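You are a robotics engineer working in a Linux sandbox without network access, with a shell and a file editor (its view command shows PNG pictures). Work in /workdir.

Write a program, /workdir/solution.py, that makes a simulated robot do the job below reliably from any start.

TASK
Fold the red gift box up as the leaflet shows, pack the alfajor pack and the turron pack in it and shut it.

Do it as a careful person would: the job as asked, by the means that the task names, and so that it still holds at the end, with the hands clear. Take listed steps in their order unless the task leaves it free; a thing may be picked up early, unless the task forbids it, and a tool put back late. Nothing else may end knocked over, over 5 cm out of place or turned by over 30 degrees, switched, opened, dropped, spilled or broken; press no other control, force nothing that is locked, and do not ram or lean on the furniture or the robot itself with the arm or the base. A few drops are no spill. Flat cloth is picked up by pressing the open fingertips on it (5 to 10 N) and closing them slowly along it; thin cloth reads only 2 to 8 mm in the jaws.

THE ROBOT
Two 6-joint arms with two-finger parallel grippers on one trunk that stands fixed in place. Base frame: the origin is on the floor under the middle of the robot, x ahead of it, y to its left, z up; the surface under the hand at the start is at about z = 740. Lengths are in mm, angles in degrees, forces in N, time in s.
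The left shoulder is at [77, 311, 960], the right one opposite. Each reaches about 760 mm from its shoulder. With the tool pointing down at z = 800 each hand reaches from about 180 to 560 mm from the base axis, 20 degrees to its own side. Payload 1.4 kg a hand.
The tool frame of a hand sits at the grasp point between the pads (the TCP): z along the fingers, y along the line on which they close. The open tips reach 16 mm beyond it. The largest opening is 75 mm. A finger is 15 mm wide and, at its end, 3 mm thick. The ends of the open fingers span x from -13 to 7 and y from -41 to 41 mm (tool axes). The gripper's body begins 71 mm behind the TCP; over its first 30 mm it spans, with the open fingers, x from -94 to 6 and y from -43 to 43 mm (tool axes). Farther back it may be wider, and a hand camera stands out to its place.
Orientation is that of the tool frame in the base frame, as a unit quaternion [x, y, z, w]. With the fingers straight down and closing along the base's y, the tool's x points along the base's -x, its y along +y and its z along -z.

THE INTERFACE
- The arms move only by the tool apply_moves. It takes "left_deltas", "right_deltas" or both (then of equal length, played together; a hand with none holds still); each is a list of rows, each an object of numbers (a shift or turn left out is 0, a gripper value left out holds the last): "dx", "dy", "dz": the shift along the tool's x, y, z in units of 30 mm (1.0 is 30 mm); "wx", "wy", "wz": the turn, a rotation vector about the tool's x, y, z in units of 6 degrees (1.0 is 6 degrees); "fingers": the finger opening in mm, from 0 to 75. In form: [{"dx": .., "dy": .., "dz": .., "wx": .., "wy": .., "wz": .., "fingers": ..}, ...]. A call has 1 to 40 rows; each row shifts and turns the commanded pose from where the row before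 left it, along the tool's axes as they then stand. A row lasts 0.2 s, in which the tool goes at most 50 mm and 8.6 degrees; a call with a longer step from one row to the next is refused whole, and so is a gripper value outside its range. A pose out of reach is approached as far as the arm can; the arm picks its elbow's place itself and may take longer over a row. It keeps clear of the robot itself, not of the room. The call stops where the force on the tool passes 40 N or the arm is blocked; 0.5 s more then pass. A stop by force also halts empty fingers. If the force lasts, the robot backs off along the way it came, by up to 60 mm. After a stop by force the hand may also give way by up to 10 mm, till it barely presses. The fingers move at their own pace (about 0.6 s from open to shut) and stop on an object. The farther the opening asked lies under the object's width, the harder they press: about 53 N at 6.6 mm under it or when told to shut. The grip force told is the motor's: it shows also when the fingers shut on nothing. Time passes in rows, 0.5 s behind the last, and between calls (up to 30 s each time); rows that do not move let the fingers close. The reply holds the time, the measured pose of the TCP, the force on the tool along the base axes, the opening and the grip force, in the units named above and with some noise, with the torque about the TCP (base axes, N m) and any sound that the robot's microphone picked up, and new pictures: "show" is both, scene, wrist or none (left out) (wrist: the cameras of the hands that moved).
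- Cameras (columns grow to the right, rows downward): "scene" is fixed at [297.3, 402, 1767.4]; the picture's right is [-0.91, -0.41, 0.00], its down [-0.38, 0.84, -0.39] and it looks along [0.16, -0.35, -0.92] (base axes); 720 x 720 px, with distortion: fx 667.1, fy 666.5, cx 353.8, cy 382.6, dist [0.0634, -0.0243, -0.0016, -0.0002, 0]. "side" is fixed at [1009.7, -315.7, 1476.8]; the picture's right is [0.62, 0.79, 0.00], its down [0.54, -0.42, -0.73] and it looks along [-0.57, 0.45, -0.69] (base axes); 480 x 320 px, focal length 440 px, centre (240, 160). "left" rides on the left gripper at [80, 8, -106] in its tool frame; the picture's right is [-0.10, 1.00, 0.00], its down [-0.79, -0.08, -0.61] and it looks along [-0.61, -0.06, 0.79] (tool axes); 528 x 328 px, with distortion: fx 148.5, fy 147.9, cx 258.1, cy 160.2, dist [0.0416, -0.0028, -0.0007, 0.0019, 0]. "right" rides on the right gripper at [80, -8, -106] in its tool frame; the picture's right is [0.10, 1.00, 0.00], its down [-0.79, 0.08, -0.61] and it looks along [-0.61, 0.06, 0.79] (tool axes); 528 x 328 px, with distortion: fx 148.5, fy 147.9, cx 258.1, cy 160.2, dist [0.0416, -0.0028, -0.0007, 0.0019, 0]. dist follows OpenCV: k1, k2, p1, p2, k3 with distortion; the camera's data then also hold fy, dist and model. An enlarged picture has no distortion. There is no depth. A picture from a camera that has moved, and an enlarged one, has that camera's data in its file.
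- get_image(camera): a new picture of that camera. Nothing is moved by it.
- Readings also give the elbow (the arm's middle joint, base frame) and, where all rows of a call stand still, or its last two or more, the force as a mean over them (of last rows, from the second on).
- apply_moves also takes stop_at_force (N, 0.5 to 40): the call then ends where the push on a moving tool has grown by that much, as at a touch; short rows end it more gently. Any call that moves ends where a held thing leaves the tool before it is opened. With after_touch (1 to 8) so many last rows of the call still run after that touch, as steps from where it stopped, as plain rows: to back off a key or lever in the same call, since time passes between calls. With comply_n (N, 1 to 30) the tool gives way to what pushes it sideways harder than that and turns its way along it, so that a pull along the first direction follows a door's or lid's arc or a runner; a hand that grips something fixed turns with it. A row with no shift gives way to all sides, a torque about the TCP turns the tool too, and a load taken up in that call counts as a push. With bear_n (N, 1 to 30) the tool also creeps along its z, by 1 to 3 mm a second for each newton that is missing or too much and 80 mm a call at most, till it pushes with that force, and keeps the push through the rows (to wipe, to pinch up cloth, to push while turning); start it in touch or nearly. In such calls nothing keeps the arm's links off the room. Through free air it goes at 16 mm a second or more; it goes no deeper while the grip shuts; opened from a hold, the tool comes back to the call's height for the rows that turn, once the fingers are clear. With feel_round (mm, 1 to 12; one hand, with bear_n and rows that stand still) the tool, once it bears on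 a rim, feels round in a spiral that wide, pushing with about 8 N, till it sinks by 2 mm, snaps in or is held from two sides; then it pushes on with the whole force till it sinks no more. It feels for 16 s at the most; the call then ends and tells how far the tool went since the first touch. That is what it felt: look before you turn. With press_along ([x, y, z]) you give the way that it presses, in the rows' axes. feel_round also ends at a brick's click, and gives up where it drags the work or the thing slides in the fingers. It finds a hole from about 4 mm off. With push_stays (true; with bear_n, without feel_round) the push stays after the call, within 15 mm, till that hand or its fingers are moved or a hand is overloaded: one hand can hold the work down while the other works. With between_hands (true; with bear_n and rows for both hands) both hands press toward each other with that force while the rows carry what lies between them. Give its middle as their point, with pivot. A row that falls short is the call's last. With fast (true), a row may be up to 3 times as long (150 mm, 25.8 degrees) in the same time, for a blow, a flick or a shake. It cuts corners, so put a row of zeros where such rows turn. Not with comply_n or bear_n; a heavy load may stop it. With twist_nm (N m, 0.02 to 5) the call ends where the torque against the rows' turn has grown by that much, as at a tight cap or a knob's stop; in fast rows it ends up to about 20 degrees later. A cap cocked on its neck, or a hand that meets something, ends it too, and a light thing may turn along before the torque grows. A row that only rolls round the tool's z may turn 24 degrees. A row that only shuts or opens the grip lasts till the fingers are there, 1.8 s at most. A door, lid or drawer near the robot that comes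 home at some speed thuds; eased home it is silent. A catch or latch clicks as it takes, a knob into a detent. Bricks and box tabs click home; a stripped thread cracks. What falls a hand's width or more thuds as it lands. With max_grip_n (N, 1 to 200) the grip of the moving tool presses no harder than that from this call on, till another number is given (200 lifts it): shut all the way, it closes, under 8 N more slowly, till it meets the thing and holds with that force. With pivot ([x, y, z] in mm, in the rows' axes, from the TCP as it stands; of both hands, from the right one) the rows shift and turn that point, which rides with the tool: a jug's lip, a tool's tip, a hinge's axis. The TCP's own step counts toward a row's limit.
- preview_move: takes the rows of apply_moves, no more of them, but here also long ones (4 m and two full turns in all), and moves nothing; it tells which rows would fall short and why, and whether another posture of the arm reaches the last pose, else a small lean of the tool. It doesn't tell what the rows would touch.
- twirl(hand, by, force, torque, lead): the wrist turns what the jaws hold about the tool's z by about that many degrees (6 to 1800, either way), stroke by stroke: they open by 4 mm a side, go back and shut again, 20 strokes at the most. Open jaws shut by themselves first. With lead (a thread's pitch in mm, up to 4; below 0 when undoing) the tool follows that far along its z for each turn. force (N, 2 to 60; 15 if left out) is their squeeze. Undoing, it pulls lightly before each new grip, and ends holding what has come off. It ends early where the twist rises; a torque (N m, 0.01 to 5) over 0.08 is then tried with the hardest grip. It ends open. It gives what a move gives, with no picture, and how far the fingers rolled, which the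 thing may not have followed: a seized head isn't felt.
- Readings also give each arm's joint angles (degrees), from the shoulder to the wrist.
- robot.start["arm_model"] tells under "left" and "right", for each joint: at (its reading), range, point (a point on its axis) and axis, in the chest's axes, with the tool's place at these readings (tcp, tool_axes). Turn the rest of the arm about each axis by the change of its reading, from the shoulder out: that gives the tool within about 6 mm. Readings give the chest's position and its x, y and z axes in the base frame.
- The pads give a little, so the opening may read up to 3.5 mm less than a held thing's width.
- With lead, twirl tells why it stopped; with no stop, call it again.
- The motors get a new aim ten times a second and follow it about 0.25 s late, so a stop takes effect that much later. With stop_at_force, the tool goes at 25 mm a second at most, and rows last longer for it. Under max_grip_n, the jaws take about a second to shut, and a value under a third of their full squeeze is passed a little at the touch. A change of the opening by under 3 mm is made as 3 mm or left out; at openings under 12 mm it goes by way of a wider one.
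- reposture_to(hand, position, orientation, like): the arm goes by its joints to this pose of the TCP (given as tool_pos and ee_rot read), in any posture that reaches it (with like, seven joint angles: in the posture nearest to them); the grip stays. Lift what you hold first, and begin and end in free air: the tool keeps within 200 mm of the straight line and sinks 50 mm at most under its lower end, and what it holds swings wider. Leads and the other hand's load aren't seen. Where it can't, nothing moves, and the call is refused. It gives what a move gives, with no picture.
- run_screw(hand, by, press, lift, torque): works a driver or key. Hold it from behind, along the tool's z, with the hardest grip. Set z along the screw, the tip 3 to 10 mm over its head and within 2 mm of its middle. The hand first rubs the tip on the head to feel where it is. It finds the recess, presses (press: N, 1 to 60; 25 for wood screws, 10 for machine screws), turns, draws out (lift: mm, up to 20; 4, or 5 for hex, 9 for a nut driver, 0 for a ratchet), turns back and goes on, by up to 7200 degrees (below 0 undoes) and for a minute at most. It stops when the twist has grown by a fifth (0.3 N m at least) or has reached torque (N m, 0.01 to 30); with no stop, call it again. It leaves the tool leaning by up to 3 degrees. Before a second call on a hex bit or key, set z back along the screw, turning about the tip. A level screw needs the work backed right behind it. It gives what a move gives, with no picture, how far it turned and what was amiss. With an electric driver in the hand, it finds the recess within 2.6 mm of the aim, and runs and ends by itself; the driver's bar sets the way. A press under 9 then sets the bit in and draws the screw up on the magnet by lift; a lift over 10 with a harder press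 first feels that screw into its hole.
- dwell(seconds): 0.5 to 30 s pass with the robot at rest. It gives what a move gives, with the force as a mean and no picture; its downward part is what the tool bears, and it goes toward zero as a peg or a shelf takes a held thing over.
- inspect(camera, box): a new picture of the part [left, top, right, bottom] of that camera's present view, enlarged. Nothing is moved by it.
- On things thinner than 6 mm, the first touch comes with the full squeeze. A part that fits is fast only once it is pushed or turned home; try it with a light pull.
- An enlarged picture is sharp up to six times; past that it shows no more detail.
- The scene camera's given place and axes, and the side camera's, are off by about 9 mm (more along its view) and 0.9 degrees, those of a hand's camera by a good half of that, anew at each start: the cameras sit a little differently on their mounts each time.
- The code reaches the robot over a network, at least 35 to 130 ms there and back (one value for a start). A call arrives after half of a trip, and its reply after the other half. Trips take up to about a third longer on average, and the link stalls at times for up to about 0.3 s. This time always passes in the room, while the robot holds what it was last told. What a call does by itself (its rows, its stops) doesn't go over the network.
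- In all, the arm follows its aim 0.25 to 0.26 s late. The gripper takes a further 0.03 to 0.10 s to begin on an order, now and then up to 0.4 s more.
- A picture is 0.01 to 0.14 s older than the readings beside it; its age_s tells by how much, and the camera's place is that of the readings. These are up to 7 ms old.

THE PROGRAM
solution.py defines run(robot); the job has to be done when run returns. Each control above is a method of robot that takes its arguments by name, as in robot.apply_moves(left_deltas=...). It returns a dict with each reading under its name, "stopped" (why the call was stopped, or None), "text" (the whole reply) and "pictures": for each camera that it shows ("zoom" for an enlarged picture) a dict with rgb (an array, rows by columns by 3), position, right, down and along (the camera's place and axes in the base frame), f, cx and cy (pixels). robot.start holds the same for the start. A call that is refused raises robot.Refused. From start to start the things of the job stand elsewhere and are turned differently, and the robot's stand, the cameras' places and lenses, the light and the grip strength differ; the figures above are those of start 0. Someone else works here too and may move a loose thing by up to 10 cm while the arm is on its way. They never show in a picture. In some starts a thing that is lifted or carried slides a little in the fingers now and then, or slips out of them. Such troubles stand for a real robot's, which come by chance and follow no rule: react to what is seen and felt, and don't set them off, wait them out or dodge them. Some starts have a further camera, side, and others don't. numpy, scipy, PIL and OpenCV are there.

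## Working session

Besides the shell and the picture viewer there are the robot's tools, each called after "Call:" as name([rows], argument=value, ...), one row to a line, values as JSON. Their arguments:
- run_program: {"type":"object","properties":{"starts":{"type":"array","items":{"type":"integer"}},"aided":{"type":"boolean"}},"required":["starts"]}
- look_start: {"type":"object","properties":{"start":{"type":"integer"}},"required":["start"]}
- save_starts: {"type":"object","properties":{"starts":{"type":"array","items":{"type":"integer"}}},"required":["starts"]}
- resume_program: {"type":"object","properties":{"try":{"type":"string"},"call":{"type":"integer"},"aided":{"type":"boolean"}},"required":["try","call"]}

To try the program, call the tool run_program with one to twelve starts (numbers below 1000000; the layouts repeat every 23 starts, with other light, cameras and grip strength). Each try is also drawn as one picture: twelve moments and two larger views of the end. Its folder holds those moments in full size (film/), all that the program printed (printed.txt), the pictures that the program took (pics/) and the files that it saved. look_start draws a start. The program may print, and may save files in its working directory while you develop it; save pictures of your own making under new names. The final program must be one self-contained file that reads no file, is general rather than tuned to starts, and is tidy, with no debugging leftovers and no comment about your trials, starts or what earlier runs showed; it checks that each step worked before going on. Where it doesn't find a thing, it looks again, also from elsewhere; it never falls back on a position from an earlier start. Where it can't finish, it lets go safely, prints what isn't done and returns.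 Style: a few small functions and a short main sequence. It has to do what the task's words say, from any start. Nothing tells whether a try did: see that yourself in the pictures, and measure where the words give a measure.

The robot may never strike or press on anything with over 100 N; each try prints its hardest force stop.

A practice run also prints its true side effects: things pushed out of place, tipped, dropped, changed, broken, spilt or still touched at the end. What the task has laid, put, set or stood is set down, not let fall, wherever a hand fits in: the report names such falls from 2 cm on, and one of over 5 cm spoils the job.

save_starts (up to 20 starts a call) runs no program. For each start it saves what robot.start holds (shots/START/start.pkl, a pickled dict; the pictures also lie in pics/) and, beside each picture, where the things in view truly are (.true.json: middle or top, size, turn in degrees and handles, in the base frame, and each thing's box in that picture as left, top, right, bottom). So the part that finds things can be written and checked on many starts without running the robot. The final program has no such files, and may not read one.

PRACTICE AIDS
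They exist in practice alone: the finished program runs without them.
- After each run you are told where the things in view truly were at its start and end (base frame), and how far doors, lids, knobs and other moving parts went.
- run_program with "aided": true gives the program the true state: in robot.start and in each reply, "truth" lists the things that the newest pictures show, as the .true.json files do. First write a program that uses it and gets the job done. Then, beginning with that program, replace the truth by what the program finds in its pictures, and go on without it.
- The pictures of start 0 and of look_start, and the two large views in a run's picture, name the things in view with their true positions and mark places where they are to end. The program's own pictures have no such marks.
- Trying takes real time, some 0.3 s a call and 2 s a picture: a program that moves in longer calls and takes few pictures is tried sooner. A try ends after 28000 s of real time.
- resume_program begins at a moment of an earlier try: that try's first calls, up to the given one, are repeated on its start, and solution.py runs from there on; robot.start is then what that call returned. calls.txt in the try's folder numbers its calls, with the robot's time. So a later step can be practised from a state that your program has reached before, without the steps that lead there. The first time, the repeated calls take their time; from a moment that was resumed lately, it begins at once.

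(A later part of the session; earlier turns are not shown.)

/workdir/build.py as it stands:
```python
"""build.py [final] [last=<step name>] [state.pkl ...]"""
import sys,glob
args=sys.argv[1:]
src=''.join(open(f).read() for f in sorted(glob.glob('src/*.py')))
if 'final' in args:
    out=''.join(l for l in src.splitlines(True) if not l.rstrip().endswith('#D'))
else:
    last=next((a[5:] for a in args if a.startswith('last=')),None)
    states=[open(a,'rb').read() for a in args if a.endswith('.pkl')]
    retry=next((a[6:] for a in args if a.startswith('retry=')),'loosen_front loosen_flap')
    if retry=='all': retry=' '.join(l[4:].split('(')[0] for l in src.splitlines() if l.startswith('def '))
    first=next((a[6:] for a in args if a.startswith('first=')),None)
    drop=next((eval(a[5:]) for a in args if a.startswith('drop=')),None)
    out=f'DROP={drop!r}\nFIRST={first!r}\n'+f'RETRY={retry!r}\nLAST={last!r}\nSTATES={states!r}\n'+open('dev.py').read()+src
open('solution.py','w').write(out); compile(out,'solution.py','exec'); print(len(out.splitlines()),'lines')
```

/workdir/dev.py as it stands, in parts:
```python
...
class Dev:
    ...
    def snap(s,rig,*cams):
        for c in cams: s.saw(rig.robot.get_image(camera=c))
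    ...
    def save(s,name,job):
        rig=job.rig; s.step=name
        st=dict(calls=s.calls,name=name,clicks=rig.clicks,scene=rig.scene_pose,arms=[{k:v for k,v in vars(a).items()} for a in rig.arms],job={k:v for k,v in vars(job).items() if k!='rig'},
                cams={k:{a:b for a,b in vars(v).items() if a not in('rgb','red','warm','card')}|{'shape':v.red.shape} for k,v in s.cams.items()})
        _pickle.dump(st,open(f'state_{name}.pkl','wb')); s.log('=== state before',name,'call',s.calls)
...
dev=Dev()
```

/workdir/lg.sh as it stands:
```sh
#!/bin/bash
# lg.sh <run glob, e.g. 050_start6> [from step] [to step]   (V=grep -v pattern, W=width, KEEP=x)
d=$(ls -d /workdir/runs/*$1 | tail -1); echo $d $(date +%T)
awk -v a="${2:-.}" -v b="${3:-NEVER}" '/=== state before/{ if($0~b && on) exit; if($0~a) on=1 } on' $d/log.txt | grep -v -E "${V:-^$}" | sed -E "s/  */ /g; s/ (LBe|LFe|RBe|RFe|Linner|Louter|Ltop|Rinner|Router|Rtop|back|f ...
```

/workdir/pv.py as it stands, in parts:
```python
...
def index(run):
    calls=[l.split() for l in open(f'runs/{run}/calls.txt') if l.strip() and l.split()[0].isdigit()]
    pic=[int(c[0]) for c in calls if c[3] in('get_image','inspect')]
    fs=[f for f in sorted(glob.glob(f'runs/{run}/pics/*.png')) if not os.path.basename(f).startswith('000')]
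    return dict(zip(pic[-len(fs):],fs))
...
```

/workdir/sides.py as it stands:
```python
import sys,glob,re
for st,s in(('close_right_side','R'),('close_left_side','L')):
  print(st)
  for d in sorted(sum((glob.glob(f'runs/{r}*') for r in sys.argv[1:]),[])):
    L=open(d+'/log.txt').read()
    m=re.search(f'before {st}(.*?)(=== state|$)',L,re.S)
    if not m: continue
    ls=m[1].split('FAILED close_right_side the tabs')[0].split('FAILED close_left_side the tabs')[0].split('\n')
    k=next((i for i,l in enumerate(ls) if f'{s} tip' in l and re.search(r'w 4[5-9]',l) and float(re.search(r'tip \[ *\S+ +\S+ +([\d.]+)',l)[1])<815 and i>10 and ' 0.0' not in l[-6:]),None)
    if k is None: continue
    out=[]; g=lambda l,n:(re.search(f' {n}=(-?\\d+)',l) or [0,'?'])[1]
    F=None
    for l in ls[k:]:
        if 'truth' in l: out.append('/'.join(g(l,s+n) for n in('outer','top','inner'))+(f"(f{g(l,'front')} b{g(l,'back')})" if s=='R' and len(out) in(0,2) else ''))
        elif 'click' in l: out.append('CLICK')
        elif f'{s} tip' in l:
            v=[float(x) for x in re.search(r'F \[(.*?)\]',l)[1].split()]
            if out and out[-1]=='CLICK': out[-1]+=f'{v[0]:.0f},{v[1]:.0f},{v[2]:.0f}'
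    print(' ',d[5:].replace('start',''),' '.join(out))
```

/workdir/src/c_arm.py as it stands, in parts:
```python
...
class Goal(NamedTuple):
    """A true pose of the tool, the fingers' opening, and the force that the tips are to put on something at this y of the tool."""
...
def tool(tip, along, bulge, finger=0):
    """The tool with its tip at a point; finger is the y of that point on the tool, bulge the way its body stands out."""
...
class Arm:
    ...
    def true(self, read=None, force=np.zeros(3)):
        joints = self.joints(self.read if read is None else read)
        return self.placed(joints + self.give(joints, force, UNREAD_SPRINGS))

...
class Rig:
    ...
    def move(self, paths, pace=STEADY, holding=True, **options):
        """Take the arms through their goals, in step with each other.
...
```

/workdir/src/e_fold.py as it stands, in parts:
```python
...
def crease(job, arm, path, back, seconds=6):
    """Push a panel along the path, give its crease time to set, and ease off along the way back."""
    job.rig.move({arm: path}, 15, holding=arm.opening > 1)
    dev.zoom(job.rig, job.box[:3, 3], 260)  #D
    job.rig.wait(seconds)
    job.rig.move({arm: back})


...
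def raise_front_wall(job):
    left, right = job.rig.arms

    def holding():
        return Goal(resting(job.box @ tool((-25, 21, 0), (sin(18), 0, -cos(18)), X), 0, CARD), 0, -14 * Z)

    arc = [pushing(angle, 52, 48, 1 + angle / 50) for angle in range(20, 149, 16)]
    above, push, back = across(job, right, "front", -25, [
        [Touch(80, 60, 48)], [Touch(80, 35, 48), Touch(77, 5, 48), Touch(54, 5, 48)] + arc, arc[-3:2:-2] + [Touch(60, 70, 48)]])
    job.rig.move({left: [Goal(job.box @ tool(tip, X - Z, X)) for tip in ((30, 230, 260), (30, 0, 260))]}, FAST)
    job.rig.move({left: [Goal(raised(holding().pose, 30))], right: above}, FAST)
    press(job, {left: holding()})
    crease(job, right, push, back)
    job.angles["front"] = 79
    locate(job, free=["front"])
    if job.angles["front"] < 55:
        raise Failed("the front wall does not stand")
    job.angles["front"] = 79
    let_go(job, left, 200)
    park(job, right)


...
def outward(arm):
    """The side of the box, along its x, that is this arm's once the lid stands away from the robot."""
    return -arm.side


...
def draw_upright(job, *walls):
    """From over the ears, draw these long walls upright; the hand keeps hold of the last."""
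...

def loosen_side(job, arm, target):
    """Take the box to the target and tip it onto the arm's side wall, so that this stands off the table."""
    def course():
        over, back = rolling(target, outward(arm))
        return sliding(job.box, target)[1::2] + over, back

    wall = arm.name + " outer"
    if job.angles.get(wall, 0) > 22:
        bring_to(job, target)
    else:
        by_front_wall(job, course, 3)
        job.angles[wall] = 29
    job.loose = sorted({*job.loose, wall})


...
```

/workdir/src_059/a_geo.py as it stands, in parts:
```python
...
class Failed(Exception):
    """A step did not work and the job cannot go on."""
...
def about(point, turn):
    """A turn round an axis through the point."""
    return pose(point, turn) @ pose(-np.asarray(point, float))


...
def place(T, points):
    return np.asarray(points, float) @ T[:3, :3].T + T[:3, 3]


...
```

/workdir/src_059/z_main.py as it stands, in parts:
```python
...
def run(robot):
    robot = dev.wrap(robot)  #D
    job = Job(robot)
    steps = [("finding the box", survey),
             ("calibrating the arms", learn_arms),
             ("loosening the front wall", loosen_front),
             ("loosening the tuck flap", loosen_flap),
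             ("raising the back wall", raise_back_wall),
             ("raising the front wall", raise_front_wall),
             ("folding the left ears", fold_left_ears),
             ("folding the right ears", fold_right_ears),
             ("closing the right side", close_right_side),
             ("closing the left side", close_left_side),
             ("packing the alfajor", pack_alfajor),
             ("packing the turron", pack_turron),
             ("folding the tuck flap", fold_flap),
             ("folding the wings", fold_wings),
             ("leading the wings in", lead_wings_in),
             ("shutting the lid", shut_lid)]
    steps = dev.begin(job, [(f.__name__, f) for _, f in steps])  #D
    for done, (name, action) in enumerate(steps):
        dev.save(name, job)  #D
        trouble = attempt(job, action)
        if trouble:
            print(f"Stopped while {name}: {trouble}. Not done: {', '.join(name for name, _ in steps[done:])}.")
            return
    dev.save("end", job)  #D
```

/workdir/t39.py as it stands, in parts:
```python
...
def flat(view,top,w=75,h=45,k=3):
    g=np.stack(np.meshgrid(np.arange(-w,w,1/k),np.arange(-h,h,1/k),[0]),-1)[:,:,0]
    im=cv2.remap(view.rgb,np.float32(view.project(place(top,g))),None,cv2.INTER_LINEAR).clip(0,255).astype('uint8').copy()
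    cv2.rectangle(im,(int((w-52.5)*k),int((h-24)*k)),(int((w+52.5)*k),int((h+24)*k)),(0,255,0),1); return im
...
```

```bash
cd /workdir && python3 sides.py 056 058 059; cat runs/064*/printed.txt | cut -c1-260 | head -60
```

```text
close_right_side
  056_1 95/54/25(f73 b71) 90/57/30 90/58/29(f85 b91) 90/91/62 90/70/110 CLICK-3,-2,20 90/80/99
  056_11 95/52/17(f73 b71) 90/60/19 90/62/18(f85 b91) 90/92/63 90/68/112 CLICK-2,-1,30 90/83/96
  056_13 95/52/18(f73 b71) 90/58/23 90/61/21(f83 b91) 90/88/66 90/68/112 90/75/106 CLICK-4,0,20 90/80/99
  056_2 94/56/24(f74 b74) 90/61/28 90/62/27(f86 b91) 89/90/66 90/70/110 CLICK-3,-2,9 90/80/99
  056_22 95/52/25(f73 b71) 90/57/28 90/60/27(f84 b91) 90/90/65 90/68/112 CLICK-4,2,26 90/81/98
  056_3 96/51/26(f72 b70) 90/56/31 90/60/30(f83 b91) 90/81/76 90/69/111 CLICK-4,-3,19 90/80/99
  056_4 95/52/25(f73 b71) 90/57/29 90/60/28(f84 b91) 89/88/68 90/70/110 CLICK-2,-1,16 90/80/99
  058_100 95/52/16(f73 b70) 90/58/21 90/63/20(f84 b91) 90/90/66 90/68/112 CLICK-0,2,31 90/84/95
  058_101 95/51/26(f73 b70) 90/56/29 90/58/29(f83 b91) 90/89/64 90/68/112 CLICK-1,1,34 90/81/98
  058_102 95/52/27(f72 b72) 90/59/28 90/61/27(f? b91) 90/88/65 90/69/111 CLICK-2,-2,15 90/80/100
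  058_104 95/53/20(f74 b71) 90/58/24 90/61/22(f83 b91) 90/86/70 90/67/113 CLICK0,4,36 90/82/97
  058_106 95/52/19(f73 b71) 90/59/22 90/62/21(f84 b91) 90/90/63 90/70/110 CLICK1,0,17 90/82/98
  058_107 95/52/18(f73 b70) 90/57/23 90/61/21(f83 b91) 90/70/86 90/69/111 90/74/106 CLICK-5,-3,18 90/80/99
  058_108 95/52/24(f73 b69) 90/56/29 90/57/28(f83 b91) 89/76/81 90/68/112 CLICK-0,3,27 90/81/98
  058_110 95/53/25(f73 b72) 90/59/28 90/61/27(f83 b91) 90/90/64 90/70/110 CLICK-2,-1,17 90/80/99
  058_92 95/52/23(f73 b70) 90/57/27 90/59/26(f83 b91) 90/83/71 90/69/111 CLICK-3,-1,21 90/80/99
  058_97 96/53/24(f72 b68) 90/54/33 90/55/33(f? b91) 90/67/88 90/68/112 90/68/112 87/48/78
  058_98 95/52/24(f73 b71) 90/57/29 90/60/28(f82 b91) 90/77/79 90/68/112 CLICK-4,-1,35 90/82/98
  058_99 95/50/17(f72 b70) 90/59/18 90/62/17(f85 b91) 90/89/64 90/68/112 CLICK2,2,21 90/80/99
  059_111 95/51/16(f73 b71) 90/60/18 90/63/17(f86 b91) 88/73/82 90/68/112 90/72/108 CLICK-2,-2,20 90/79/100
  059_112 96/50/15(f72 b69) 90/57/20 90/61/19(f83 b91) 90/70/88 90/69/112 89/62/100 87/48/88 87/48/88 54/41/65 54/41/65
  059_113 94/54/21(f74 b72) 90/59/24 90/63/23(f84 b91) 90/92/61 90/70/111 CLICK1,0,14 90/81/99
  059_114 96/53/24(f72 b70) 90/56/29 90/58/28(f84 b91) 90/89/65 90/68/112 CLICK1,3,32 90/82/97
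  059_115 95/52/17(f73 b71) 90/59/20 90/61/19(f83 b91) 90/88/67 90/68/112 90/72/108 CLICK-2,0,22 90/80/99
  059_116 95/51/15(f73 b69) 90/58/20 90/61/18(f86 b91) 90/91/64 90/68/112 CLICK2,1,33 90/83/96
  059_117 95/51/23(f72 b70) 90/57/27 90/60/26(f82 b91) 90/80/76 90/69/112 CLICK-2,-1,23 90/81/99
  059_118 95/52/23(f73 b69) 90/55/29 90/59/28(f82 b91) 90/79/79 90/72/108 CLICK-3,-2,18 90/80/100
  059_120 95/52/23(f73 b70) 90/57/27 90/60/26(f83 b91) 90/88/67 90/68/112 CLICK-1,1,31 90/80/99
close_left_side
  056_1 89/98/55 90/71/109 CLICK-4,1,13 90/81/98
  056_11 89/98/57 90/70/110 CLICK-7,1,16 90/84/95
  056_13 89/98/56 90/72/108 90/75/105 90/78/101
  056_2 89/98/56 90/72/108 CLICK-4,1,5 90/80/99
  056_22 89/98/57 90/69/111 CLICK-7,2,16 90/82/97
  056_3 89/98/59 90/68/112 CLICK-8,-1,15 90/82/98
  056_4 90/99/55 90/68/112 CLICK-5,0,8 90/81/99
  058_100 89/98/56 90/71/109 CLICK-5,0,7 90/80/99
  058_101 90/98/55 90/72/108 CLICK-8,1,16 90/83/96
  058_102 89/98/56 90/69/111 CLICK-7,2,13 90/81/98
  058_104 89/98/57 90/72/109 CLICK-7,2,14 90/84/95
  058_106 89/98/57 90/71/109 CLICK-5,2,12 90/82/98
  058_107 89/98/56 90/72/108 CLICK-8,-0,17 90/86/93
  058_108 90/99/58 90/69/112 CLICK-7,1,16 90/82/97
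  058_110 89/98/57 90/71/109 CLICK-6,-2,15 90/84/96
  058_92 89/98/56 90/72/108 CLICK-5,2,13 90/82/98
  058_97 89/98/57 90/72/109 CLICK-8,2,17 90/89/90
  058_98 89/98/55 90/70/110 90/74/106 90/77/102
  058_99 89/98/58 90/73/107 CLICK-4,-0,14 90/82/98
  059_113 89/98/57 90/70/110 CLICK-8,-1,16 90/82/97
  059_114 89/98/56 90/70/110 CLICK-5,0,13 90/81/98
  059_115 89/98/56 90/71/109 CLICK-6,0,12 90/81/98
  059_116 89/98/57 90/73/107 CLICK-6,2,16 90/84/96
  059_117 90/99/55 90/69/111 CLICK-5,1,7 90/80/99
  059_118 89/98/56 90/71/109 CLICK-3,-1,10 90/81/98
  059_120 90/98/58 90/71/110 90/76/103 90/76/103 90/76/? 90/76/? 90/76/? CLICK0,0,0 90/81/99 90/83/97 90/91/90 90/90/89
start          396 w 9.5 g 1 F [0.6, 0.2, 1.1] z 783.3 | 90.0 67.8 111.7 u 6.84 z 6.27 ears 89.6 89.6 91.2 91.3  
squeeze        398 w 8.4 g 60 F [0.0, -1.1, -0.2] z 783.4 | 90.1 67.8 112.2 u 6.30 z 6.26 ears 89.6 89.6 91.2 91.3  
9              399 w 9.2 g 2 F [-0.9, -1.2, 0.6] z 783.9 | 90.2 65.0 114.8 u 6.40 z 6.55 ears 89.7 89.9 91.3 82.4  
down 4         401 w 9.2 g 3 F [-2.4, -3.2, 6.3] z 782.6 | 90.2 65.0 114.8 u 6.40 z 6.55 ears 89.8 89.9 91.3 82.5  
down 4         402 w 9.2 g 3 F [-2.6, -1.7, 11.6] z 782.0 | 90.1 66.9 113.0 u 6.37 z 6.36 ears 89.7 89.7 91.3 82.6  
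down 2         404 w 9.2 g 3 F [-5.2, -3.9, 13.5] z 781.6 | 90.1 67.5 112.5 u 6.29 z 6.29 ears 89.7 89.7 91.3 82.6  
f 0            405 w 8.4 g 60 F [-4.6, -5.7, 13.7] z 781.6 | 90.1 67.7 112.3 u 6.30 z 6.27 ears 89.7 89.7 91.3 82.7  
f 8.6          407 w 9.0 g 16 F [-4.8, -4.4, 12.8] z 782.4 | 90.0 69.4 110.6 u 6.37 z 6.09 ears 89.6 90.0 91.3 82.4  
f 0            408 w 8.4 g 60 F [-4.9, -6.8, 11.5] z 782.4 | 90.0 69.2 110.8 u 6.36 z 6.11 ears 89.6 89.6 91.3 82.7  
f 9.2          410 w 10.4 g 7 F [-4.3, -4.7, 13.6] z 782.8 | 89.9 69.2 109.4 u 7.89 z 6.15 ears 89.6 90.1 91.3 82.4  
f 0            411 w 8.4 g 60 F [-5.0, -6.8, 12.1] z 782.5 | 90.0 69.5 110.6 u 6.26 z 6.08 ears 89.6 89.6 91.3 82.7  
f 9.6          413 w 9.8 g 15 F [-2.2, -4.7, 11.4] z 783.4 | 89.9 69.3 110.5 u 6.57 z 6.12 ears 89.6 90.0 91.3 82.4  
f 0            415 w 8.4 g 60 F [-2.5, -2.0, 9.2] z 783.4 | 90.0 69.1 111.0 u 6.24 z 6.13 ears 89.6 89.6 91.3 82.7  
f 10.2         417 w 10.6 g 3 F [-2.8, -2.2, 13.8] z 783.5 | 90.1 67.9 110.5 u 8.07 z 6.27 ears 89.6 90.2 91.3 82.4  
f 0            418 w 8.4 g 44 F [-1.5, -1.8, 11.4] z 783.2 | 90.0 68.3 111.7 u 6.32 z 6.21 ears 89.6 89.6 91.3 82.7  
f 11           421 w 10.9 g 1 F [0.1, 0.0, 0.6] z 786.2 | 90.0 66.4 111.7 u 8.32 z 6.46 ears 89.6 89.8 91.3 82.6  
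f 0            423 w 8.4 g 42 F [-0.7, -1.0, 0.4] z 786.3 | 90.1 66.7 113.2 u 6.36 z 6.38 ears 89.7 89.7 91.3 82.6  
f 12           424 w 11.8 g 1 F [1.0, 1.2, 1.0] z 786.5 | 89.9 65.8 111.4 u 9.27 z 6.58 ears 89.6 89.6 91.3 82.5  
f 0            426 w 8.4 g 60 F [-0.8, -0.8, 0.0] z 786.4 | 90.2 66.0 114.0 u 6.23 z 6.44 ears 89.7 89.8 91.3 82.6  
f 14           427 w 14.3 g 1 F [-0.1, -0.4, 0.6] z 786.6 | 89.8 64.0 110.3 u 12.34 z 7.04 ears 89.6 89.5 91.3 82.4  
f 9.5          429 w 9.2 g 3 F [-0.9, -1.1, 0.5] z 786.8 | 90.2 64.1 115.7 u 6.35 z 6.65 ears 89.8 89.9 91.3 82.4  
f 0            430 w 8.4 g 60 F [-1.3, -0.2, 0.4] z 786.4 | 90.2 64.0 115.9 u 6.24 z 6.66 ears 89.8 89.8 91.3 82.4  
bear 20        433 w 8.4 g 60 F [-9.0, -7.2, 20.6] z 782.6 | 90.3 64.0 115.9 u 6.25 z 6.65 ears 89.9 89.9 91.3 82.4  
clock: 432.7
left_tool_pos: [413.8, 192.9, 815.4]
left_ee_rot: [0.711, -0.561, 0.328, 0.271]
left_contact_force: [-0.4, 0.2, 13.2]
left_mean force: [0.62, 0.06, 12.76]
left_wrist_torque: [0.56, 0.47, -0.01]
left_gripper_width: 19.9
left_grasp_force: 0.2
left_joint angles: [-8.1, 36.7, 0.0, 123.6, 14.9, 39.8, 97.6]
left_elbow: [235.9, 324.9, 1171.9]
right_tool_pos: [446.3, 64.5, 782.6]
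right_ee_rot: [-0.041, 0.898, 0.032, 0.437]
right_contact_force: [-9.0, -7.2, 20.6]
right_mean force: [-8.41, -6.64, 17.79]
right_still pressing with: 20
right_wrist_torque: [0.25, 0.52, 0.54]
right_gripper_width: 8.4
right_grasp_force: 59.9
right_joint angles: [51.1, 46.6, 0.0, 98.7, -7.8, 123.3, 32.5]
right_elbow: [192.9, -135.0, 1140.9]
right joints allow a turn about the tool's z of: [80.0, -150.0]
chest position: [-0.5, -0.3, 959.9]
chest axes: [[1.0, 0.0, 0.0007], [0.0, 1.0, 0.0003], [-0.0007, -0.0003, 1.0]]
bear f 9.2     435 w 10.1 g 4 F [-6.8, -5.3, 18.8] z 781.9 | 90.1 68.5 111.2 u 6.66 z 6.18 ears 89.6 89.7 91.3 82.7  
bear f 0       438 w 8.7 g 60 F [-8.0, -7.9, 19.4] z 782.0 | 90.0 68.8 111.2 u 6.34 z 6.16 ears 89.6 89.6 91.3 82.8  
bear f 9.6     441 w 10.9 g 11 F [-7.9, -7.1, 19.6] z 781.8 | 89.9 69.4 108.5 u 8.66 z 6.15 ears 89.6 90.0 91.3 82.6  
clock: 441.0
left_tool_pos: [413.9, 193.0, 815.5]
left_ee_rot: [0.71, -0.56, 0.328, 0.272]
left_contact_force: [-0.7, 0.2, 14.0]
left_mean force: [0.12, 0.82, 13.49]
left_wrist_torque: [0.6, 0.44, -0.08]
left_gripper_width: 19.9
left_grasp_force: 0.1
left_joint angles: [-8.1, 36.7, 0.0, 123.5, 14.9, 39.8, 97.6]
left_elbow: [235.9, 324.9, 1171.9]
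right_tool_pos: [448.1, 67.0, 781.8]
```

```bash
cd /workdir && KEEP=x V='L tip' ./lg.sh 063_start97 | sed -E 's/truth \([^)]*\)//; s/ (LBe|LFe|Linner|Louter|Ltop|lid|flap|Lwing|Rwing)=[-0-9]+//g' | head -150
```

```text
/workdir/runs/063_start97 05:38:37
[197 0s] === state before close_right_side call 197
[198 0s]  back=64 front=70 RBe=74 RFe=77
[198 0s] scene fit [440. 138.2] -83.0 [213, 213] {'back': 60}
[201 331s]  back=92 front=70 RBe=74 RFe=77
[205 337s]  back=75 front=70 RBe=74 RFe=77
[205 337s] scene fit [440. 138.1] -83.0 [226, 225] {'back': 71}
[206 337s]  back=75 front=70 RBe=74 RFe=77
[206 337s] hand fit [435.9 138. ] -83.4 83 {'back': 72}
[209 344s]  back=71 front=73 RBe=77 RFe=78 Router=60
[212 356s] R tip [452.5 -99. 787.6] off [1.3 1.1 -3.8] F [-1.5 -0.5 0.8] w 0.0 g 45
[213 356s]  back=70 front=75 Router=29
[213 356s] scene fit [437.9 139.2] -83.6 [201, 230] {'back': 66, 'right outer': 29}
[214 356s]  back=70 front=75 Router=29
[214 356s] hand fit [439.4 141.6] -83.8 141 {'back': 68, 'right outer': 30}
[215 359s] R tip [453.3 -51.5 772.7] off [0.8 1.8 -2.5] F [-0.9 0.2 1. ] w 0.0 g 44
[219 364s] drop [-0.3] [True, True, True]
[220 371s] R tip [471.2 71. 806.1] off [-0.1 1.4 -0.3] F [0. -1.5 2.9] w 47.3 g 0
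[221 371s]  back=69 front=72 RBe=112 RFe=111 Rinner=27 Router=96 Rtop=52
[225 380s]  back=68 front=92 RBe=99 RFe=90 Rinner=32 Router=90 Rtop=54
[227 384s]  back=91 RBe=90 RFe=90 Rinner=32 Router=90 Rtop=55
[228 389s] R tip [470.6 66.7 761.7] off [-1.3 1.7 0.2] F [0.4 -0.7 1.7] w 32.8 g 0
[229 389s]  back=91 front=83 RBe=90 RFe=90 Rinner=88 Router=90 Rtop=67
[230 390s] R tip [473.2 53.7 760.7] off [0.3 -1.2 -0.3] F [-0.6 -1.7 0.8] w 8.4 g 38
[231 390s]  back=91 front=83 RBe=90 RFe=90 Rinner=112 Router=90 Rtop=68
[232 392s] R tip [473.6 55.3 762.1] off [0.6 0.3 1.1] F [0.2 0.6 2.4] w 9.5 g 2
[234 396s]  back=91 front=91 RBe=90 RFe=90 Rinner=112 Router=90 Rtop=68
[235 397s] R tip [473.2 56.8 761.9] off [0.2 1.9 2.4] F [-0.6 -1.5 7.9] w 9.5 g 2
[236 397s]  back=91 front=91 RBe=90 RFe=90 Rinner=112 Router=90 Rtop=68
[237 398s] R tip [474.8 58. 763.9] off [1.9 3.1 5.9] F [1. 1. 13.1] w 9.5 g 1
[238 398s]  back=91 front=91 RBe=90 RFe=90 Rinner=112 Router=90 Rtop=68
[239 399s] R tip [474.2 57.9 762.6] off [1.2 3. 6.1] F [-4. -2.9 19.9] w 9.8 g 2
[240 399s]  back=91 front=91 RBe=90 RFe=90 Rinner=111 Router=90 Rtop=69
[241 401s] R tip [474.6 60.1 764.3] off [1.6 5.2 9.3] F [-3.2 -1.1 26.6] w 9.8 g 3
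[242 401s]  back=91 front=91 RBe=90 RFe=90 Rinner=110 Router=90 Rtop=69
[243 402s] R tip [474.1 57.9 762.3] off [1.2 3. 7.3] F [-3.2 -4.6 27.2] w 9.8 g 3
[244 402s]  back=91 front=91 RBe=90 RFe=90 Rinner=109 Router=90 Rtop=70
[245 403s] R tip [472.1 55.1 757.2] off [-0.9 0.2 2.2] F [-3.9 -4.2 27.5] w 10.1 g 4
[246 403s]  back=91 front=91 RBe=90 RFe=90 Rinner=109 Router=90 Rtop=70
[247 404s] R tip [472.7 55.1 756.7] off [-0.3 0.2 1.7] F [-0.5 -1.9 29.5] w 9.8 g 4
[248 404s]  back=91 front=91 RBe=90 RFe=90 Rinner=109 Router=90 Rtop=70
[249 408s] R tip [474.4 53.7 761.2] off [1.4 -1.2 0.2] F [-0.5 -1.6 0. ] w 8.4 g 60
[250 408s]  back=91 front=91 RBe=90 RFe=90 Rinner=111 Router=90 Rtop=69
[251 410s] R tip [474.1 54.4 761.2] off [1.1 -0.5 0.2] F [0.1 -0.4 0.2] w 9.2 g 2
[253 414s]  back=83 front=91 RBe=90 RFe=90 Rinner=113 Router=90 Rtop=67
[255 418s]  back=91 front=91 RBe=90 RFe=90 Rinner=113 Router=90 Rtop=67
[256 419s] R tip [473.9 56.9 762.9] off [0.9 2. 3.4] F [0. 0.3 7. ] w 9.2 g 3
[257 419s]  back=91 front=91 RBe=90 RFe=90 Rinner=113 Router=90 Rtop=67
[258 420s] R tip [473.5 56.4 761.5] off [0.6 1.5 3.5] F [-2.2 -3.3 12.6] w 9.2 g 4
[259 420s]  back=91 front=91 RBe=90 RFe=90 Rinner=112 Router=90 Rtop=68
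[260 422s] R tip [474.4 57.2 762.1] off [1.4 2.3 5.6] F [-3.2 -3. 18.4] w 9.2 g 3
[261 422s]  back=91 front=91 RBe=90 RFe=90 Rinner=112 Router=90 Rtop=68
[262 423s] R tip [475. 59.2 764.2] off [2.1 4.3 9.2] F [-1.7 -1.3 25.8] w 9.5 g 3
[263 423s]  back=91 front=91 RBe=90 RFe=90 Rinner=111 Router=90 Rtop=69
[264 424s] R tip [474.9 57.9 762.6] off [2. 3. 7.6] F [-3.7 -3.4 27.1] w 9.5 g 4
[265 424s]  back=91 front=91 RBe=90 RFe=90 Rinner=110 Router=90 Rtop=69
[266 425s] R tip [472.5 56.5 758.4] off [-0.5 1.5 3.4] F [-1.5 -1.7 28.2] w 9.5 g 3
[267 425s]  back=91 front=91 RBe=90 RFe=90 Rinner=110 Router=90 Rtop=70
[268 429s] R tip [473.1 55.4 761. ] off [0.2 0.5 -0. ] F [-0.6 -0.4 0.6] w 8.4 g 60
[269 429s]  back=91 front=91 RBe=90 RFe=90 Rinner=109 Router=90 Rtop=71
[270 431s] R tip [472.6 55.7 761.5] off [-0.3 0.8 0.5] F [0.5 0.3 0.3] w 10.1 g 1
[272 435s]  back=91 front=91 RBe=90 RFe=90 Rinner=111 Router=90 Rtop=68
[274 440s]  back=91 RBe=90 RFe=90 Rinner=111 Router=90 Rtop=68
[275 441s] R tip [473.9 56.1 762.5] off [1. 1.2 3. ] F [-2.1 -0.6 9.6] w 10.1 g 2
[276 441s]  back=91 RBe=90 RFe=90 Rinner=111 Router=90 Rtop=68
[277 442s] R tip [473.1 55.6 761.7] off [0.2 0.7 3.7] F [-4.4 -4.5 14.1] w 10.1 g 2
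[278 442s]  back=91 RBe=90 RFe=90 Rinner=110 Router=90 Rtop=69
[279 443s] R tip [473.9 57.3 763.3] off [1. 2.4 6.8] F [-4.4 -4.4 21.6] w 10.4 g 3
[280 443s]  back=91 RBe=90 RFe=90 Rinner=109 Router=90 Rtop=70
[281 445s] R tip [475.2 58.8 764.5] off [2.3 3.9 9.5] F [-2.5 -0.5 24.6] w 10.1 g 1
[282 445s]  back=91 front=83 RBe=90 RFe=90 Rinner=109 Router=90 Rtop=70
[283 446s] R tip [475.2 56.9 763.2] off [2.2 2. 8.2] F [-4.4 -2.8 27.4] w 10.1 g 2
[284 446s]  back=91 front=83 RBe=90 RFe=90 Rinner=108 Router=90 Rtop=71
[285 447s] R tip [472.8 53.8 757.1] off [-0.2 -1.1 2.1] F [-4.5 -4.8 28. ] w 10.4 g 3
[286 447s]  back=91 front=83 RBe=90 RFe=90 Rinner=108 Router=90 Rtop=71
[287 450s] R tip [470. 55.5 835.8] off [-3. 0.6 -4.2] F [-0.1 -0.4 -0.3] w 30.2 g 0
[288 450s]  back=92 RBe=89 RFe=89 Rinner=78 Router=87 Rtop=49
[288 450s] FAILED close_right_side the tabs did not click home
```

```bash
cd /workdir && for s in 059_start116 059_start114; do KEEP=x V='L tip' ./lg.sh $s close_right close_left | sed -E 's/truth \([^)]*\)//; s/ (LBe|LFe|Linner|Louter|Ltop|lid|flap|Lwing|Rwing)=[-0-9]+//g' | tail -22; done; grep -n "def lock_side" -A22 src_059/e_fold.py
```

```text
[255 412s]  back=69 front=92 RBe=100 RFe=90 Rinner=20 Router=90 Rtop=58
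[257 417s]  back=91 front=86 RBe=90 RFe=90 Rinner=18 Router=90 Rtop=61
[258 421s] R tip [472.9 54.3 762.5] off [0.3 3.8 1. ] F [-0.3 1.1 0.9] w 33.6
[259 421s]  back=91 front=84 RBe=90 RFe=90 Rinner=64 Router=90 Rtop=91
[260 423s] R tip [476.7 47.5 765. ] off [3.2 7.1 5. ] F [2.2 5.1 -0.3] w 8.5
[261 423s]  back=91 front=84 RBe=90 RFe=90 Rinner=112 Router=90 Rtop=68
[262 424s] R tip [476.4 46.7 764.6] off [2.8 6.3 4.6] F [0.8 1.5 1.8] w 9.2
[263 425s] R tip [477.6 46. 763. ] off [4. 5.6 8. ] F [-3.2 -0.5 5.8] w 9.4
[264 426s] R tip [478.2 47.3 763.4] off [4.6 6.8 8.4] F [-1.9 1.1 7.8] w 9.5
[265 427s] R tip [478.3 47.6 762.3] off [4.8 7.2 7.3] F [-3.8 0.2 12.4] w 9.5
[266 428s] R tip [478.7 48.8 763. ] off [5.1 8.4 8. ] F [-3.2 2.3 14.9] w 9.5
[267 429s] R tip [478.5 47.5 762.2] off [4.9 7. 7.2] F [-4.1 -2.5 21.4] w 9.7
[268 430s] R tip [478. 47.4 761.7] off [4.4 6.9 6.7] F [-2.7 -0.9 21.8] w 9.5
[269 431s] R tip [477.4 46.5 761. ] off [3.9 6.1 6. ] F [-2.3 0.1 26.6] w 9.5
[270 432s] R tip [476.9 46.6 759.7] off [3.3 6.1 4.7] F [-0.1 0.9 26.5] w 9.5
[271 433s] R tip [476.4 46.8 757.4] off [2.9 6.3 2.4] F [2.3 4.1 25.9] w 9.5
[272 434s] R tip [476.1 45.7 755.4] off [2.6 5.3 0.4] F [1. 0.8 29.2] w 9.7
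[273 435s] !! heard: click, click
[273 435s] R tip [476.2 47.2 756.3] off [2.7 6.8 1.3] F [2.3 1.3 32.7] w 9.7
[274 438s] R tip [474.4 38.2 837.2] off [0.8 -2.2 -2.8] F [-0.6 -0.1 -0.7] w 29.8
[275 438s]  back=91 front=88 RBe=90 RFe=90 Rinner=96 Router=90 Rtop=83
[278 445s] R tip [231.7 -486.1 961.9] off [1.2 -3.3 1.9] F [0.7 -0.4 0.2] w 29.8
[214 364s]  back=70 front=72 RBe=111 RFe=110 Rinner=24 Router=96 Rtop=53
[218 372s]  back=70 front=92 RBe=99 RFe=90 Rinner=29 Router=90 Rtop=56
[220 377s]  back=91 front=84 RBe=90 RFe=90 Rinner=28 Router=90 Rtop=58
[221 381s] R tip [459.4 55. 761.6] off [0.6 1.2 0.1] F [-0.7 -0.1 2.6] w 33.3
[222 381s]  back=91 front=84 RBe=90 RFe=90 Rinner=65 Router=90 Rtop=89
[223 383s] R tip [462.6 46.3 763.6] off [2.9 2.7 3.6] F [2.4 3.8 0.4] w 8.5
[224 383s]  back=91 front=84 RBe=90 RFe=90 Rinner=112 Router=90 Rtop=68
[225 384s] R tip [461.6 44.5 762. ] off [1.9 0.9 2. ] F [0.1 0.2 -0.6] w 9.2
[226 385s] R tip [463.4 45.2 762.7] off [3.7 1.6 7.7] F [-2.1 -1.3 5.9] w 9.2
[227 386s] R tip [463.2 45.1 761.2] off [3.5 1.5 6.2] F [-3.1 -1.4 7.5] w 9.2
[228 387s] R tip [465. 46.6 763.5] off [5.3 3. 8.5] F [-2.8 -1.4 16.1] w 9.2
[229 388s] R tip [464.1 45.8 762.6] off [4.4 2.2 7.6] F [-3.8 -3.4 17.6] w 9.2
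[230 390s] R tip [465.1 46.9 764.1] off [5.4 3.3 9.1] F [-1.8 -1.6 21.7] w 9.2
[231 390s] R tip [464.1 45.6 762.8] off [4.4 2. 7.8] F [-2.5 -2.6 27.3] w 9.2
[232 392s] R tip [461.9 43.6 758.9] off [2.2 0. 3.9] F [-3.3 -4.1 26.6] w 9.2
[233 392s] R tip [462.6 44.4 758.5] off [2.9 0.8 3.5] F [1. 0.9 28.2] w 9.2
[234 393s] R tip [462.2 43.9 756.8] off [2.5 0.3 1.8] F [0.6 1.5 27.1] w 9.2
[235 394s] !! heard: click, click
[235 394s] R tip [462.4 46. 758.1] off [2.7 2.4 3.1] F [0.8 2.8 31.9] w 9.2
[236 397s] R tip [459.1 43.6 837.8] off [-0.6 -0.1 -2.2] F [-0.3 0.2 -0.4] w 29.6
[237 397s]  back=91 front=88 RBe=90 RFe=90 Rinner=97 Router=90 Rtop=82
[240 404s] R tip [231.2 -483.2 958.6] off [0.7 -0.3 -1.4] F [-0.1 -0.6 0.9] w 29.6
306:def lock_side(job, arm, roll_in):
307-    """Roll the inner wall in and squeeze it flat; then, with a light grip, press on its top with the palm till the tabs click."""
308-    rig, clicks = job.rig, job.rig.clicks
309-
310-    def astride(height, fingers=0, force=0):
311-        return Goal(job.box @ tool((outward(arm) * 89.8, 24, height), (0, sin(48), -cos(48)), Y), fingers, -force * Z)
312-
313-    rig.move({arm: roll_in[:-1]}, SLOW, holding=False, max_grip_n=25)
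314-    dev.snap(rig, "left")  #D
315-    for _ in range(2):
316-        if rig.clicks == clicks:
317-            rig.move({arm: [astride(20)] * 4}, SLOW, holding=False, max_grip_n=200)
318-            dev.snap(rig, "left")  #D
319-            rig.move({arm: [astride(20)] * 3}, SLOW, holding=False, max_grip_n=3)
320-        for force in range(0, 37, 3):
321-            if rig.clicks > clicks or arm.force[2] > 34:
322-                break
323-            rig.move({arm: [astride(15, 0, force)]}, SLOW, holding=False)
324-    rig.move({arm: [astride(20), astride(20, 30), astride(20, 30), astride(100, 30)]}, holding=False, max_grip_n=200)
325-    dev.snap(rig, "left")  #D
326-    if rig.clicks == clicks:
327-        raise Failed("the tabs did not click home")
328-    job.angles.update({f"{arm.name} {part}": 90 for part in ("outer", "top", "inner", "front ear", "back ear")}, back=89, front=89)
```

```bash
cd /workdir && grep "state before" runs/059_start116/log.txt | sed -n 8,11p; cat > src/y_exp.py <<'EOF'


def lock_side(job, arm, roll_in, tabs, walls=()):
    job.rig.move({arm: roll_in[:-1]}, SLOW, holding=False, max_grip_n=25)
    job.rig.move({arm: [x_astride(job, arm, 21, 0)] * 4}, SLOW, holding=False, max_grip_n=200)
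    dev.save("x_lock", job)
    x_lock(job)


def x_astride(job, arm, height, fingers=None, force=0, inward=0, roll=0, push=0):
    s = outward(arm)
    T = job.box @ about((s * 89.8, 0, 45), s * roll * Y) @ tool((s * (89.8 - inward), 24, height), (0, sin(48), -cos(48)), Y)
    return Goal(T, fingers, -force * Z - s * push * job.box[:3, 0])


def x_lock(job):
    rig = job.rig; arm = rig.right; s = 'right'
    def show(tag):
        t = {x['name'].replace('red gift box ', ''): x.get('now') for x in rig.robot.get_image(camera='left')['truth']}
        o, tp, i = (t.get(s + k, np.nan) for k in (' outer wall', ' wall top', ' inner wall'))
        a = np.radians(np.cumsum([o - 90, tp, i])); L = np.array([65.1, 6.8, 62.9])
        print(f"{tag:22s} w {arm.opening} F {arm.force} | {o} {tp} {i} u {L@np.sin(a):.2f} z {1.5+L@np.cos(a):.2f} walls {t.get('front wall')} {t.get('back wall')} clicks {rig.clicks}", flush=True)
        return tp
    show('start')
    here = place(inv(job.box) @ arm.true(force=arm.force), (1, 0, 16)); print(here)
    centre = 89.8 - here[0]
    for inward, roll, f in ((-6, 0, 9.4), (0, 0, 9.4), (6, 0, 9.4), (0, 4, 9.4), (0, -4, 9.4), (-6, 0, 12), (0, 4, 12), (-6, 4, 12)):
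        g = lambda h, fi=None, force=0: x_astride(job, arm, h, fi, force, centre + inward, roll)
        rig.move({arm: [g(21, 0)] * 4}, SLOW, holding=False, max_grip_n=200); show(f'squeeze {inward} {roll} {f}')
        rig.move({arm: [g(21, f)] * 4}, SLOW, holding=False); show('  ease')
        for force in range(4, 33, 4):
            rig.move({arm: [g(max(17, 21 - force / 2), None, force)]}, SLOW, holding=False)
            if show(f'  {force}') > 71.5 or arm.force[2] > 27 or rig.clicks: break
        if rig.clicks: break
        rig.move({arm: [g(21)]}, SLOW, holding=False)
    raise Failed('end')
EOF
sed -i 's/("closing the right side", close_right_side),/("closing the right side", close_right_side),\n             ("x", x_lock),  #X/' src/z_main.py
python3 build.py runs/059_start116/state_close_right_side.pkl last=close_right_side
```

```text
[205 317s] === state before fold_right_ears call 205
[227 356s] === state before close_right_side call 227
[278 445s] === state before close_left_side call 278
[302 491s] === state before pack_alfajor call 302
1736 lines
```

Call:
resume_program(try="059_start116", call=227, aided=true)

```text
start 116: the program ran to its end; ended at 443 s after 57 calls; force stops 0; side effects: sweet box right side is still touched; sweet box right inner is still touched; sweet box left back ear is still touched; sweet box right roll is still touched; picture: runs/065_start116/film.png
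truly, at the start (base frame, mm): red gift box middle [376.0, 114.0, 741.0], turned 145.0 degrees; alfajor pack middle [403.0, -330.0, 758.0], turned 36.0 degrees; red gift box inside top [374.0, 110.0, 743.0], turned 145.0 degrees; turron pack middle [351.0, -257.0, 758.0], turned 36.0 degrees; red gift box back wall middle [324.0, 38.0, 741.0], turned to -0.0 degrees (shut 90.0, open 0.0); red gift box right back ear middle [229.0, 106.0, 741.0], turned to 0.0 degrees (shut 90.0, open 0.0); red gift box right outer wall middle [273.0, 186.0, 741.0], turned to -0.0 degrees (shut 90.0, open 0.0); red gift box front wall middle [428.0, 188.0, 741.0], turned to 0.0 degrees (shut 90.0, open 0.0); red gift box right wall top middle [243.0, 206.0, 741.0], turned to 0.0 degrees (shut 90.0, open 0.0); red gift box lid middle [272.0, -35.0, 741.0], turned to -0.0 degrees (shut 90.0, open 0.0); red gift box left back ear middle [420.0, -27.0, 741.0], turned to 0.0 degrees (shut 90.0, open 0.0); red gift box right lid wing middle [185.0, 25.0, 741.0], turned to 0.0 degrees (shut 90.0, open 0.0); red gift box right front ear middle [333.0, 254.0, 741.0], turned to -0.0 degrees (shut 90.0, open 0.0); red gift box left outer wall middle [479.0, 41.0, 741.0], turned to -0.0 degrees (shut 90.0, open 0.0); red gift box right inner wall middle [215.0, 227.0, 741.0], turned to 0.0 degrees (shut 90.0, open 0.0); red gift box left lid wing middle [359.0, -96.0, 741.0], turned to 0.0 degrees (shut 90.0, open 0.0)
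truly, at the end (base frame, mm): red gift box middle [424.0, 127.0, 741.0], turned -85.0 degrees; alfajor pack middle [403.0, -330.0, 758.0], turned 36.0 degrees; red gift box inside top [428.0, 127.0, 743.0], turned -85.0 degrees; turron pack middle [351.0, -257.0, 758.0], turned 36.0 degrees; red gift box right outer wall middle [433.0, 34.0, 774.0], turned to 90.3 degrees (shut 90.0, open 0.0); red gift box right inner wall middle [432.0, 40.0, 776.0], turned to 100.6 degrees (shut 90.0, open 0.0); red gift box right back ear middle [464.0, 40.0, 772.0], turned to 89.8 degrees (shut 90.0, open 0.0); red gift box right wall top middle [432.0, 38.0, 807.0], turned to 79.7 degrees (shut 90.0, open 0.0); red gift box right front ear middle [396.0, 34.0, 775.0], turned to 89.9 degrees (shut 90.0, open 0.0); red gift box left back ear middle [447.0, 223.0, 772.0], turned to 81.3 degrees (shut 90.0, open 0.0); red gift box back wall middle [482.0, 132.0, 774.0], turned to 91.2 degrees (shut 90.0, open 0.0); red gift box lid middle [480.0, 132.0, 864.0], turned to -0.2 degrees (shut 90.0, open 0.0); red gift box left lid wing middle [470.0, 238.0, 865.0], turned to 0.2 degrees (shut 90.0, open 0.0); red gift box left front ear middle [377.0, 220.0, 775.0], turned to 73.1 degrees (shut 90.0, open 0.0); red gift box front wall middle [361.0, 121.0, 774.0], turned to 83.6 degrees (shut 90.0, open 0.0); red gift box right lid wing middle [491.0, 26.0, 864.0], turned to -1.4 degrees (shut 90.0, open 0.0)
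truly, parts that move: red gift box back wall turns from 90 (shut) to 0 (open) degrees: -0 at the start, -0.1 to 136.8 on the way, 91.2 at the end; red gift box right back ear turns from 90 (shut) to 0 (open) degrees: 0 at the start, -4.3 to 128.1 on the way, 89.8 at the end; red gift box right outer wall turns from 90 (shut) to 0 (open) degrees: -0 at the start, -0 to 95.2 on the way, 90.3 at the end; red gift box front wall turns from 90 (shut) to 0 (open) degrees: 0 at the start, 0 to 135.2 on the way, 83.6 at the end; red gift box right wall top turns from 90 (shut) to 0 (open) degrees: 0 at the start, -0.3 to 89.3 on the way, 79.7 at the end; red gift box lid turns from 90 (shut) to 0 (open) degrees: -0 at the start, -0.9 to 6.9 on the way, -0.2 at the end; red gift box left back ear turns from 90 (shut) to 0 (open) degrees: 0 at the start, -4.3 to 131.3 on the way, 81.3 at the end; red gift box right lid wing turns from 90 (shut) to 0 (open) degrees: 0 at the start, -1.6 to 0.2 on the way, -1.4 at the end
start                  w 8.5 F [ 1.2  4.8 -1.9] | 90.0 68.6 111.5 u 6.22 z 6.18 walls 83.5 91.2 clicks 0
[83.9 25.9 23.6]
squeeze -6 0 9.4       w 8.5 F [ 1.4  4.1 -1.1] | 90.0 68.6 111.4 u 6.33 z 6.18 walls 83.5 91.2 clicks 0
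  ease                 w 9.7 F [ 0.9  0.1 -0.2] | 90.0 69.4 110.3 u 6.69 z 6.09 walls 82.8 91.2 clicks 0
  4                    w 9.7 F [0.7 2.4 3.8] | 90.0 69.8 110.2 u 6.38 z 6.05 walls 82.8 91.2 clicks 0
  8                    w 9.7 F [-0.3  1.2  8.4] | 90.0 71.0 109.0 u 6.43 z 5.91 walls 82.9 91.2 clicks 0
  12                   w 9.8 F [-1.1  0.3 15.4] | 90.0 77.7 102.6 u 6.31 z 5.15 walls 83.1 91.2 clicks 0
squeeze 0 0 9.4        w 8.7 F [-0.9  0.9 -0.1] | 89.7 79.6 100.7 u 6.34 z 4.96 walls 83.5 91.2 clicks 0
  ease                 w 9.7 F [-0.2 -1.2  0.5] | 89.7 79.0 101.1 u 6.55 z 5.03 walls 83.5 91.2 clicks 0
  4                    w 9.7 F [0.8 0.  5. ] | 89.8 78.8 101.5 u 6.33 z 5.04 walls 83.5 91.2 clicks 0
squeeze 6 0 9.4        w 8.5 F [-0.7 -3.3  2. ] | 90.2 79.2 101.1 u 6.36 z 4.95 walls 83.5 91.2 clicks 0
  ease                 w 9.5 F [-0.3 -1.1  0.5] | 90.3 78.7 101.5 u 6.47 z 5.00 walls 83.5 91.2 clicks 0
  4                    w 9.5 F [-1.  -3.   5.3] | 90.3 79.7 100.6 u 6.38 z 4.88 walls 83.6 91.2 clicks 2
Stopped while close_right_side: end. Not done: close_right_side.
```

```bash
cd /workdir && cat > t71.py <<'EOF'
import sys,glob,re
for d in sorted(sum((glob.glob(f'runs/{r}*') for r in sys.argv[1:]),[])):
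    L=open(d+'/log.txt').read()
    m=re.search('before raise_front_wall(.*?)before close_left_side',L,re.S) or re.search('before raise_front_wall(.*)',L,re.S)
    if not m: continue
    out=[]
    for l in m[1].split('\n'):
        if '===' in l: out.append('|')
        x=re.search(r'^\[\d+ (\d+)s\].*truth.* front=(\d+)',l)
        if x and (not out or out[-1]!=x[2]): out.append(x[2])
    tops=re.findall(r'Rinner=(\d+) Router=(\d+) Rtop=(\d+)',m[1])
    print(d[5:],' '.join(out[:28]),' pre', max([int(t[2]) for t in tops if int(t[0])<92] or [0]))
EOF
python3 t71.py 056 058 059
```

```text
056_start1 135 79 | 79 74 73 | 73 72 | 72 74 75 73 92 85 84 83 88 |  pre 91
056_start11 135 79 | 79 78 74 72 | 72 73 72 | 72 73 75 73 92 85 84 88 |  pre 92
056_start13 134 79 | 79 78 74 72 | 72 73 72 | 72 74 75 73 92 83 84 83 88 |  pre 88
056_start15 135 79 | 79 93 79 94 79 74 91 79  pre 0
056_start2 136 80 | 80 79 75 73 | 73 74 73 | 73 74 75 74 92 86 84 87 |  pre 90
056_start22 136 80 | 80 79 78 75 73 | 73 74 | 74 75 73 92 84 88 |  pre 90
056_start3 134 78 | 78 73 72 | 72 73 72 | 72 73 74 72 92 83 84 83 88 |  pre 81
056_start4 136 79 | 79 74 73 | 73 | 73 74 75 73 92 84 83 87 |  pre 88
058_start100 135 79 | 79 74 | 74 73 | 73 74 75 73 92 84 88 |  pre 90
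058_start101 135 79 | 79 78 74 73 | 73 | 73 74 75 73 92 83 84 88 |  pre 89
058_start102 134 79 | 79 78 73 | 73 | 73 74 75 72 92 84 88 |  pre 88
058_start104 135 79 | 79 74 73 | 73 | 73 74 76 74 92 83 84 83 88 |  pre 86
058_start106 135 79 | 79 78 75 73 | 73 | 73 74 75 73 92 84 88 |  pre 90
058_start107 134 78 | 78 79 78 73 72 | 72 | 72 74 76 73 92 83 88 |  pre 70
058_start108 135 79 | 79 78 74 73 | 73 72 | 72 74 75 73 92 83 82 83 88 |  pre 76
058_start110 135 79 | 79 78 74 | 74 | 74 75 73 92 83 84 83 88 |  pre 90
058_start92 134 78 | 78 89 78 74 73 | 73 | 73 76 73 92 83 84 83 88 |  pre 83
058_start97 131 76 | 76 78 71 | 71 70 | 70 73 76 74 76 72 92 77 78 77 72 92 78 79 80 83 87 |  pre 67
058_start98 134 78 | 78 74 72 | 72 | 72 74 75 73 92 82 83 88 |  pre 77
058_start99 134 78 | 78 73 72 | 72 | 72 74 75 72 92 85 84 88 |  pre 89
059_start111 134 78 | 78 74 70 | 70 74 75 73 | 73 72 74 75 73 92 86 82 83 88 |  pre 73
059_start112 132 77 | 77 79 78 72 | 72 71 | 71 74 75 72 92 83 82 79  pre 70
059_start113 136 80 | 80 79 75 74 | 74 | 74 75 74 92 84 85 83 88 |  pre 92
059_start114 136 79 | 79 78 75 74 | 74 | 74 75 72 92 84 88 |  pre 89
059_start115 133 78 | 78 73 72 | 72 | 72 75 74 75 73 92 83 84 83 88 |  pre 88
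059_start116 135 79 | 79 80 79 74 73 | 73 | 73 75 76 73 92 86 84 88 |  pre 91
059_start117 132 77 | 77 78 72 | 72 | 72 73 75 72 92 82 84 83 88 |  pre 80
059_start118 133 78 | 78 73 | 73 72 | 72 73 75 73 92 82 83 88 |  pre 79
059_start120 135 79 | 79 74 73 | 73 | 73 74 75 73 92 83 84 88 |  pre 88
```

```bash
cd /workdir && rm src/y_exp.py && sed -i '/#X$/d' src/z_main.py && cat > /tmp/e.py <<'EOF'
import re
s=open('src/e_fold.py').read()
a=s.index('def lock_side'); b=s.index('def loosen_side')
s=s[:a]+'''def lock_side(job, arm, roll_in, tabs, walls=()):
    """Roll the inner wall in and squeeze it flat. Then, while one finger keeps it so, press on its top with the palm till the tabs click.

    The ears of these walls may jam under the top, so they are drawn upright once more if so many tabs have not clicked in all.
    """
    rig, s, middle = job.rig, outward(arm), 89.8

    def astride(fingers=None, out=0, force=0, height=21):
        return Goal(job.box @ tool((s * (middle + out), 24, height - min(4, force / 2)), (0, sin(48), -cos(48)), Y), fingers, -force * Z)

    rig.move({arm: roll_in[:-1]}, SLOW, holding=False, max_grip_n=25)
    dev.snap(rig, "left")  #D
    for again in range(4):
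        if rig.clicks >= tabs:
            break
        with suppress(Failed):
            rig.move({arm: [astride(0)] * 4}, SLOW, holding=False, max_grip_n=200)
            dev.snap(rig, "left")  #D
            middle = s * place(inv(job.box) @ arm.true(force=arm.force), 16 * Z)[0]
            rig.move({arm: [astride(arm.opening + 1, 6)] * 4}, SLOW, holding=False)
            draw_upright(job, *walls[:again])
            for force in range(4, 41, 4):
                if rig.clicks < tabs and arm.force[2] < 20 + 8 * bool(again):
                    rig.move({arm: [astride(None, 6, force)]}, SLOW, holding=False)
                    dev.snap(rig, "left")  #D
    rig.move({arm: [astride(), astride(30), astride(30), astride(30, height=100)]}, holding=False)
    dev.snap(rig, "left")  #D
    if rig.clicks < tabs:
        raise Failed("the tabs did not click home")
    job.angles.update({f"{arm.name} {part}": 90 for part in ("outer", "top", "inner", "front ear", "back ear")}, back=89, front=89)


'''+s[b:]
s=s.replace('''    crease(job, right, push, back)
    job.angles["front"] = 79''','''    crease(job, right, push, back, 10)
    job.angles["front"] = 79''')
open('src/e_fold.py','w').write(s)
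EOF
python3 /tmp/e.py; grep "state before close_right" runs/058_start97/log.txt runs/059_start112/log.txt; python3 build.py runs/058_start97/state_close_right_side.pkl last=close_right_side
```

```text
runs/058_start97/log.txt:[197 321s] === state before close_right_side call 197
runs/059_start112/log.txt:[227 365s] === state before close_right_side call 227
1700 lines
```

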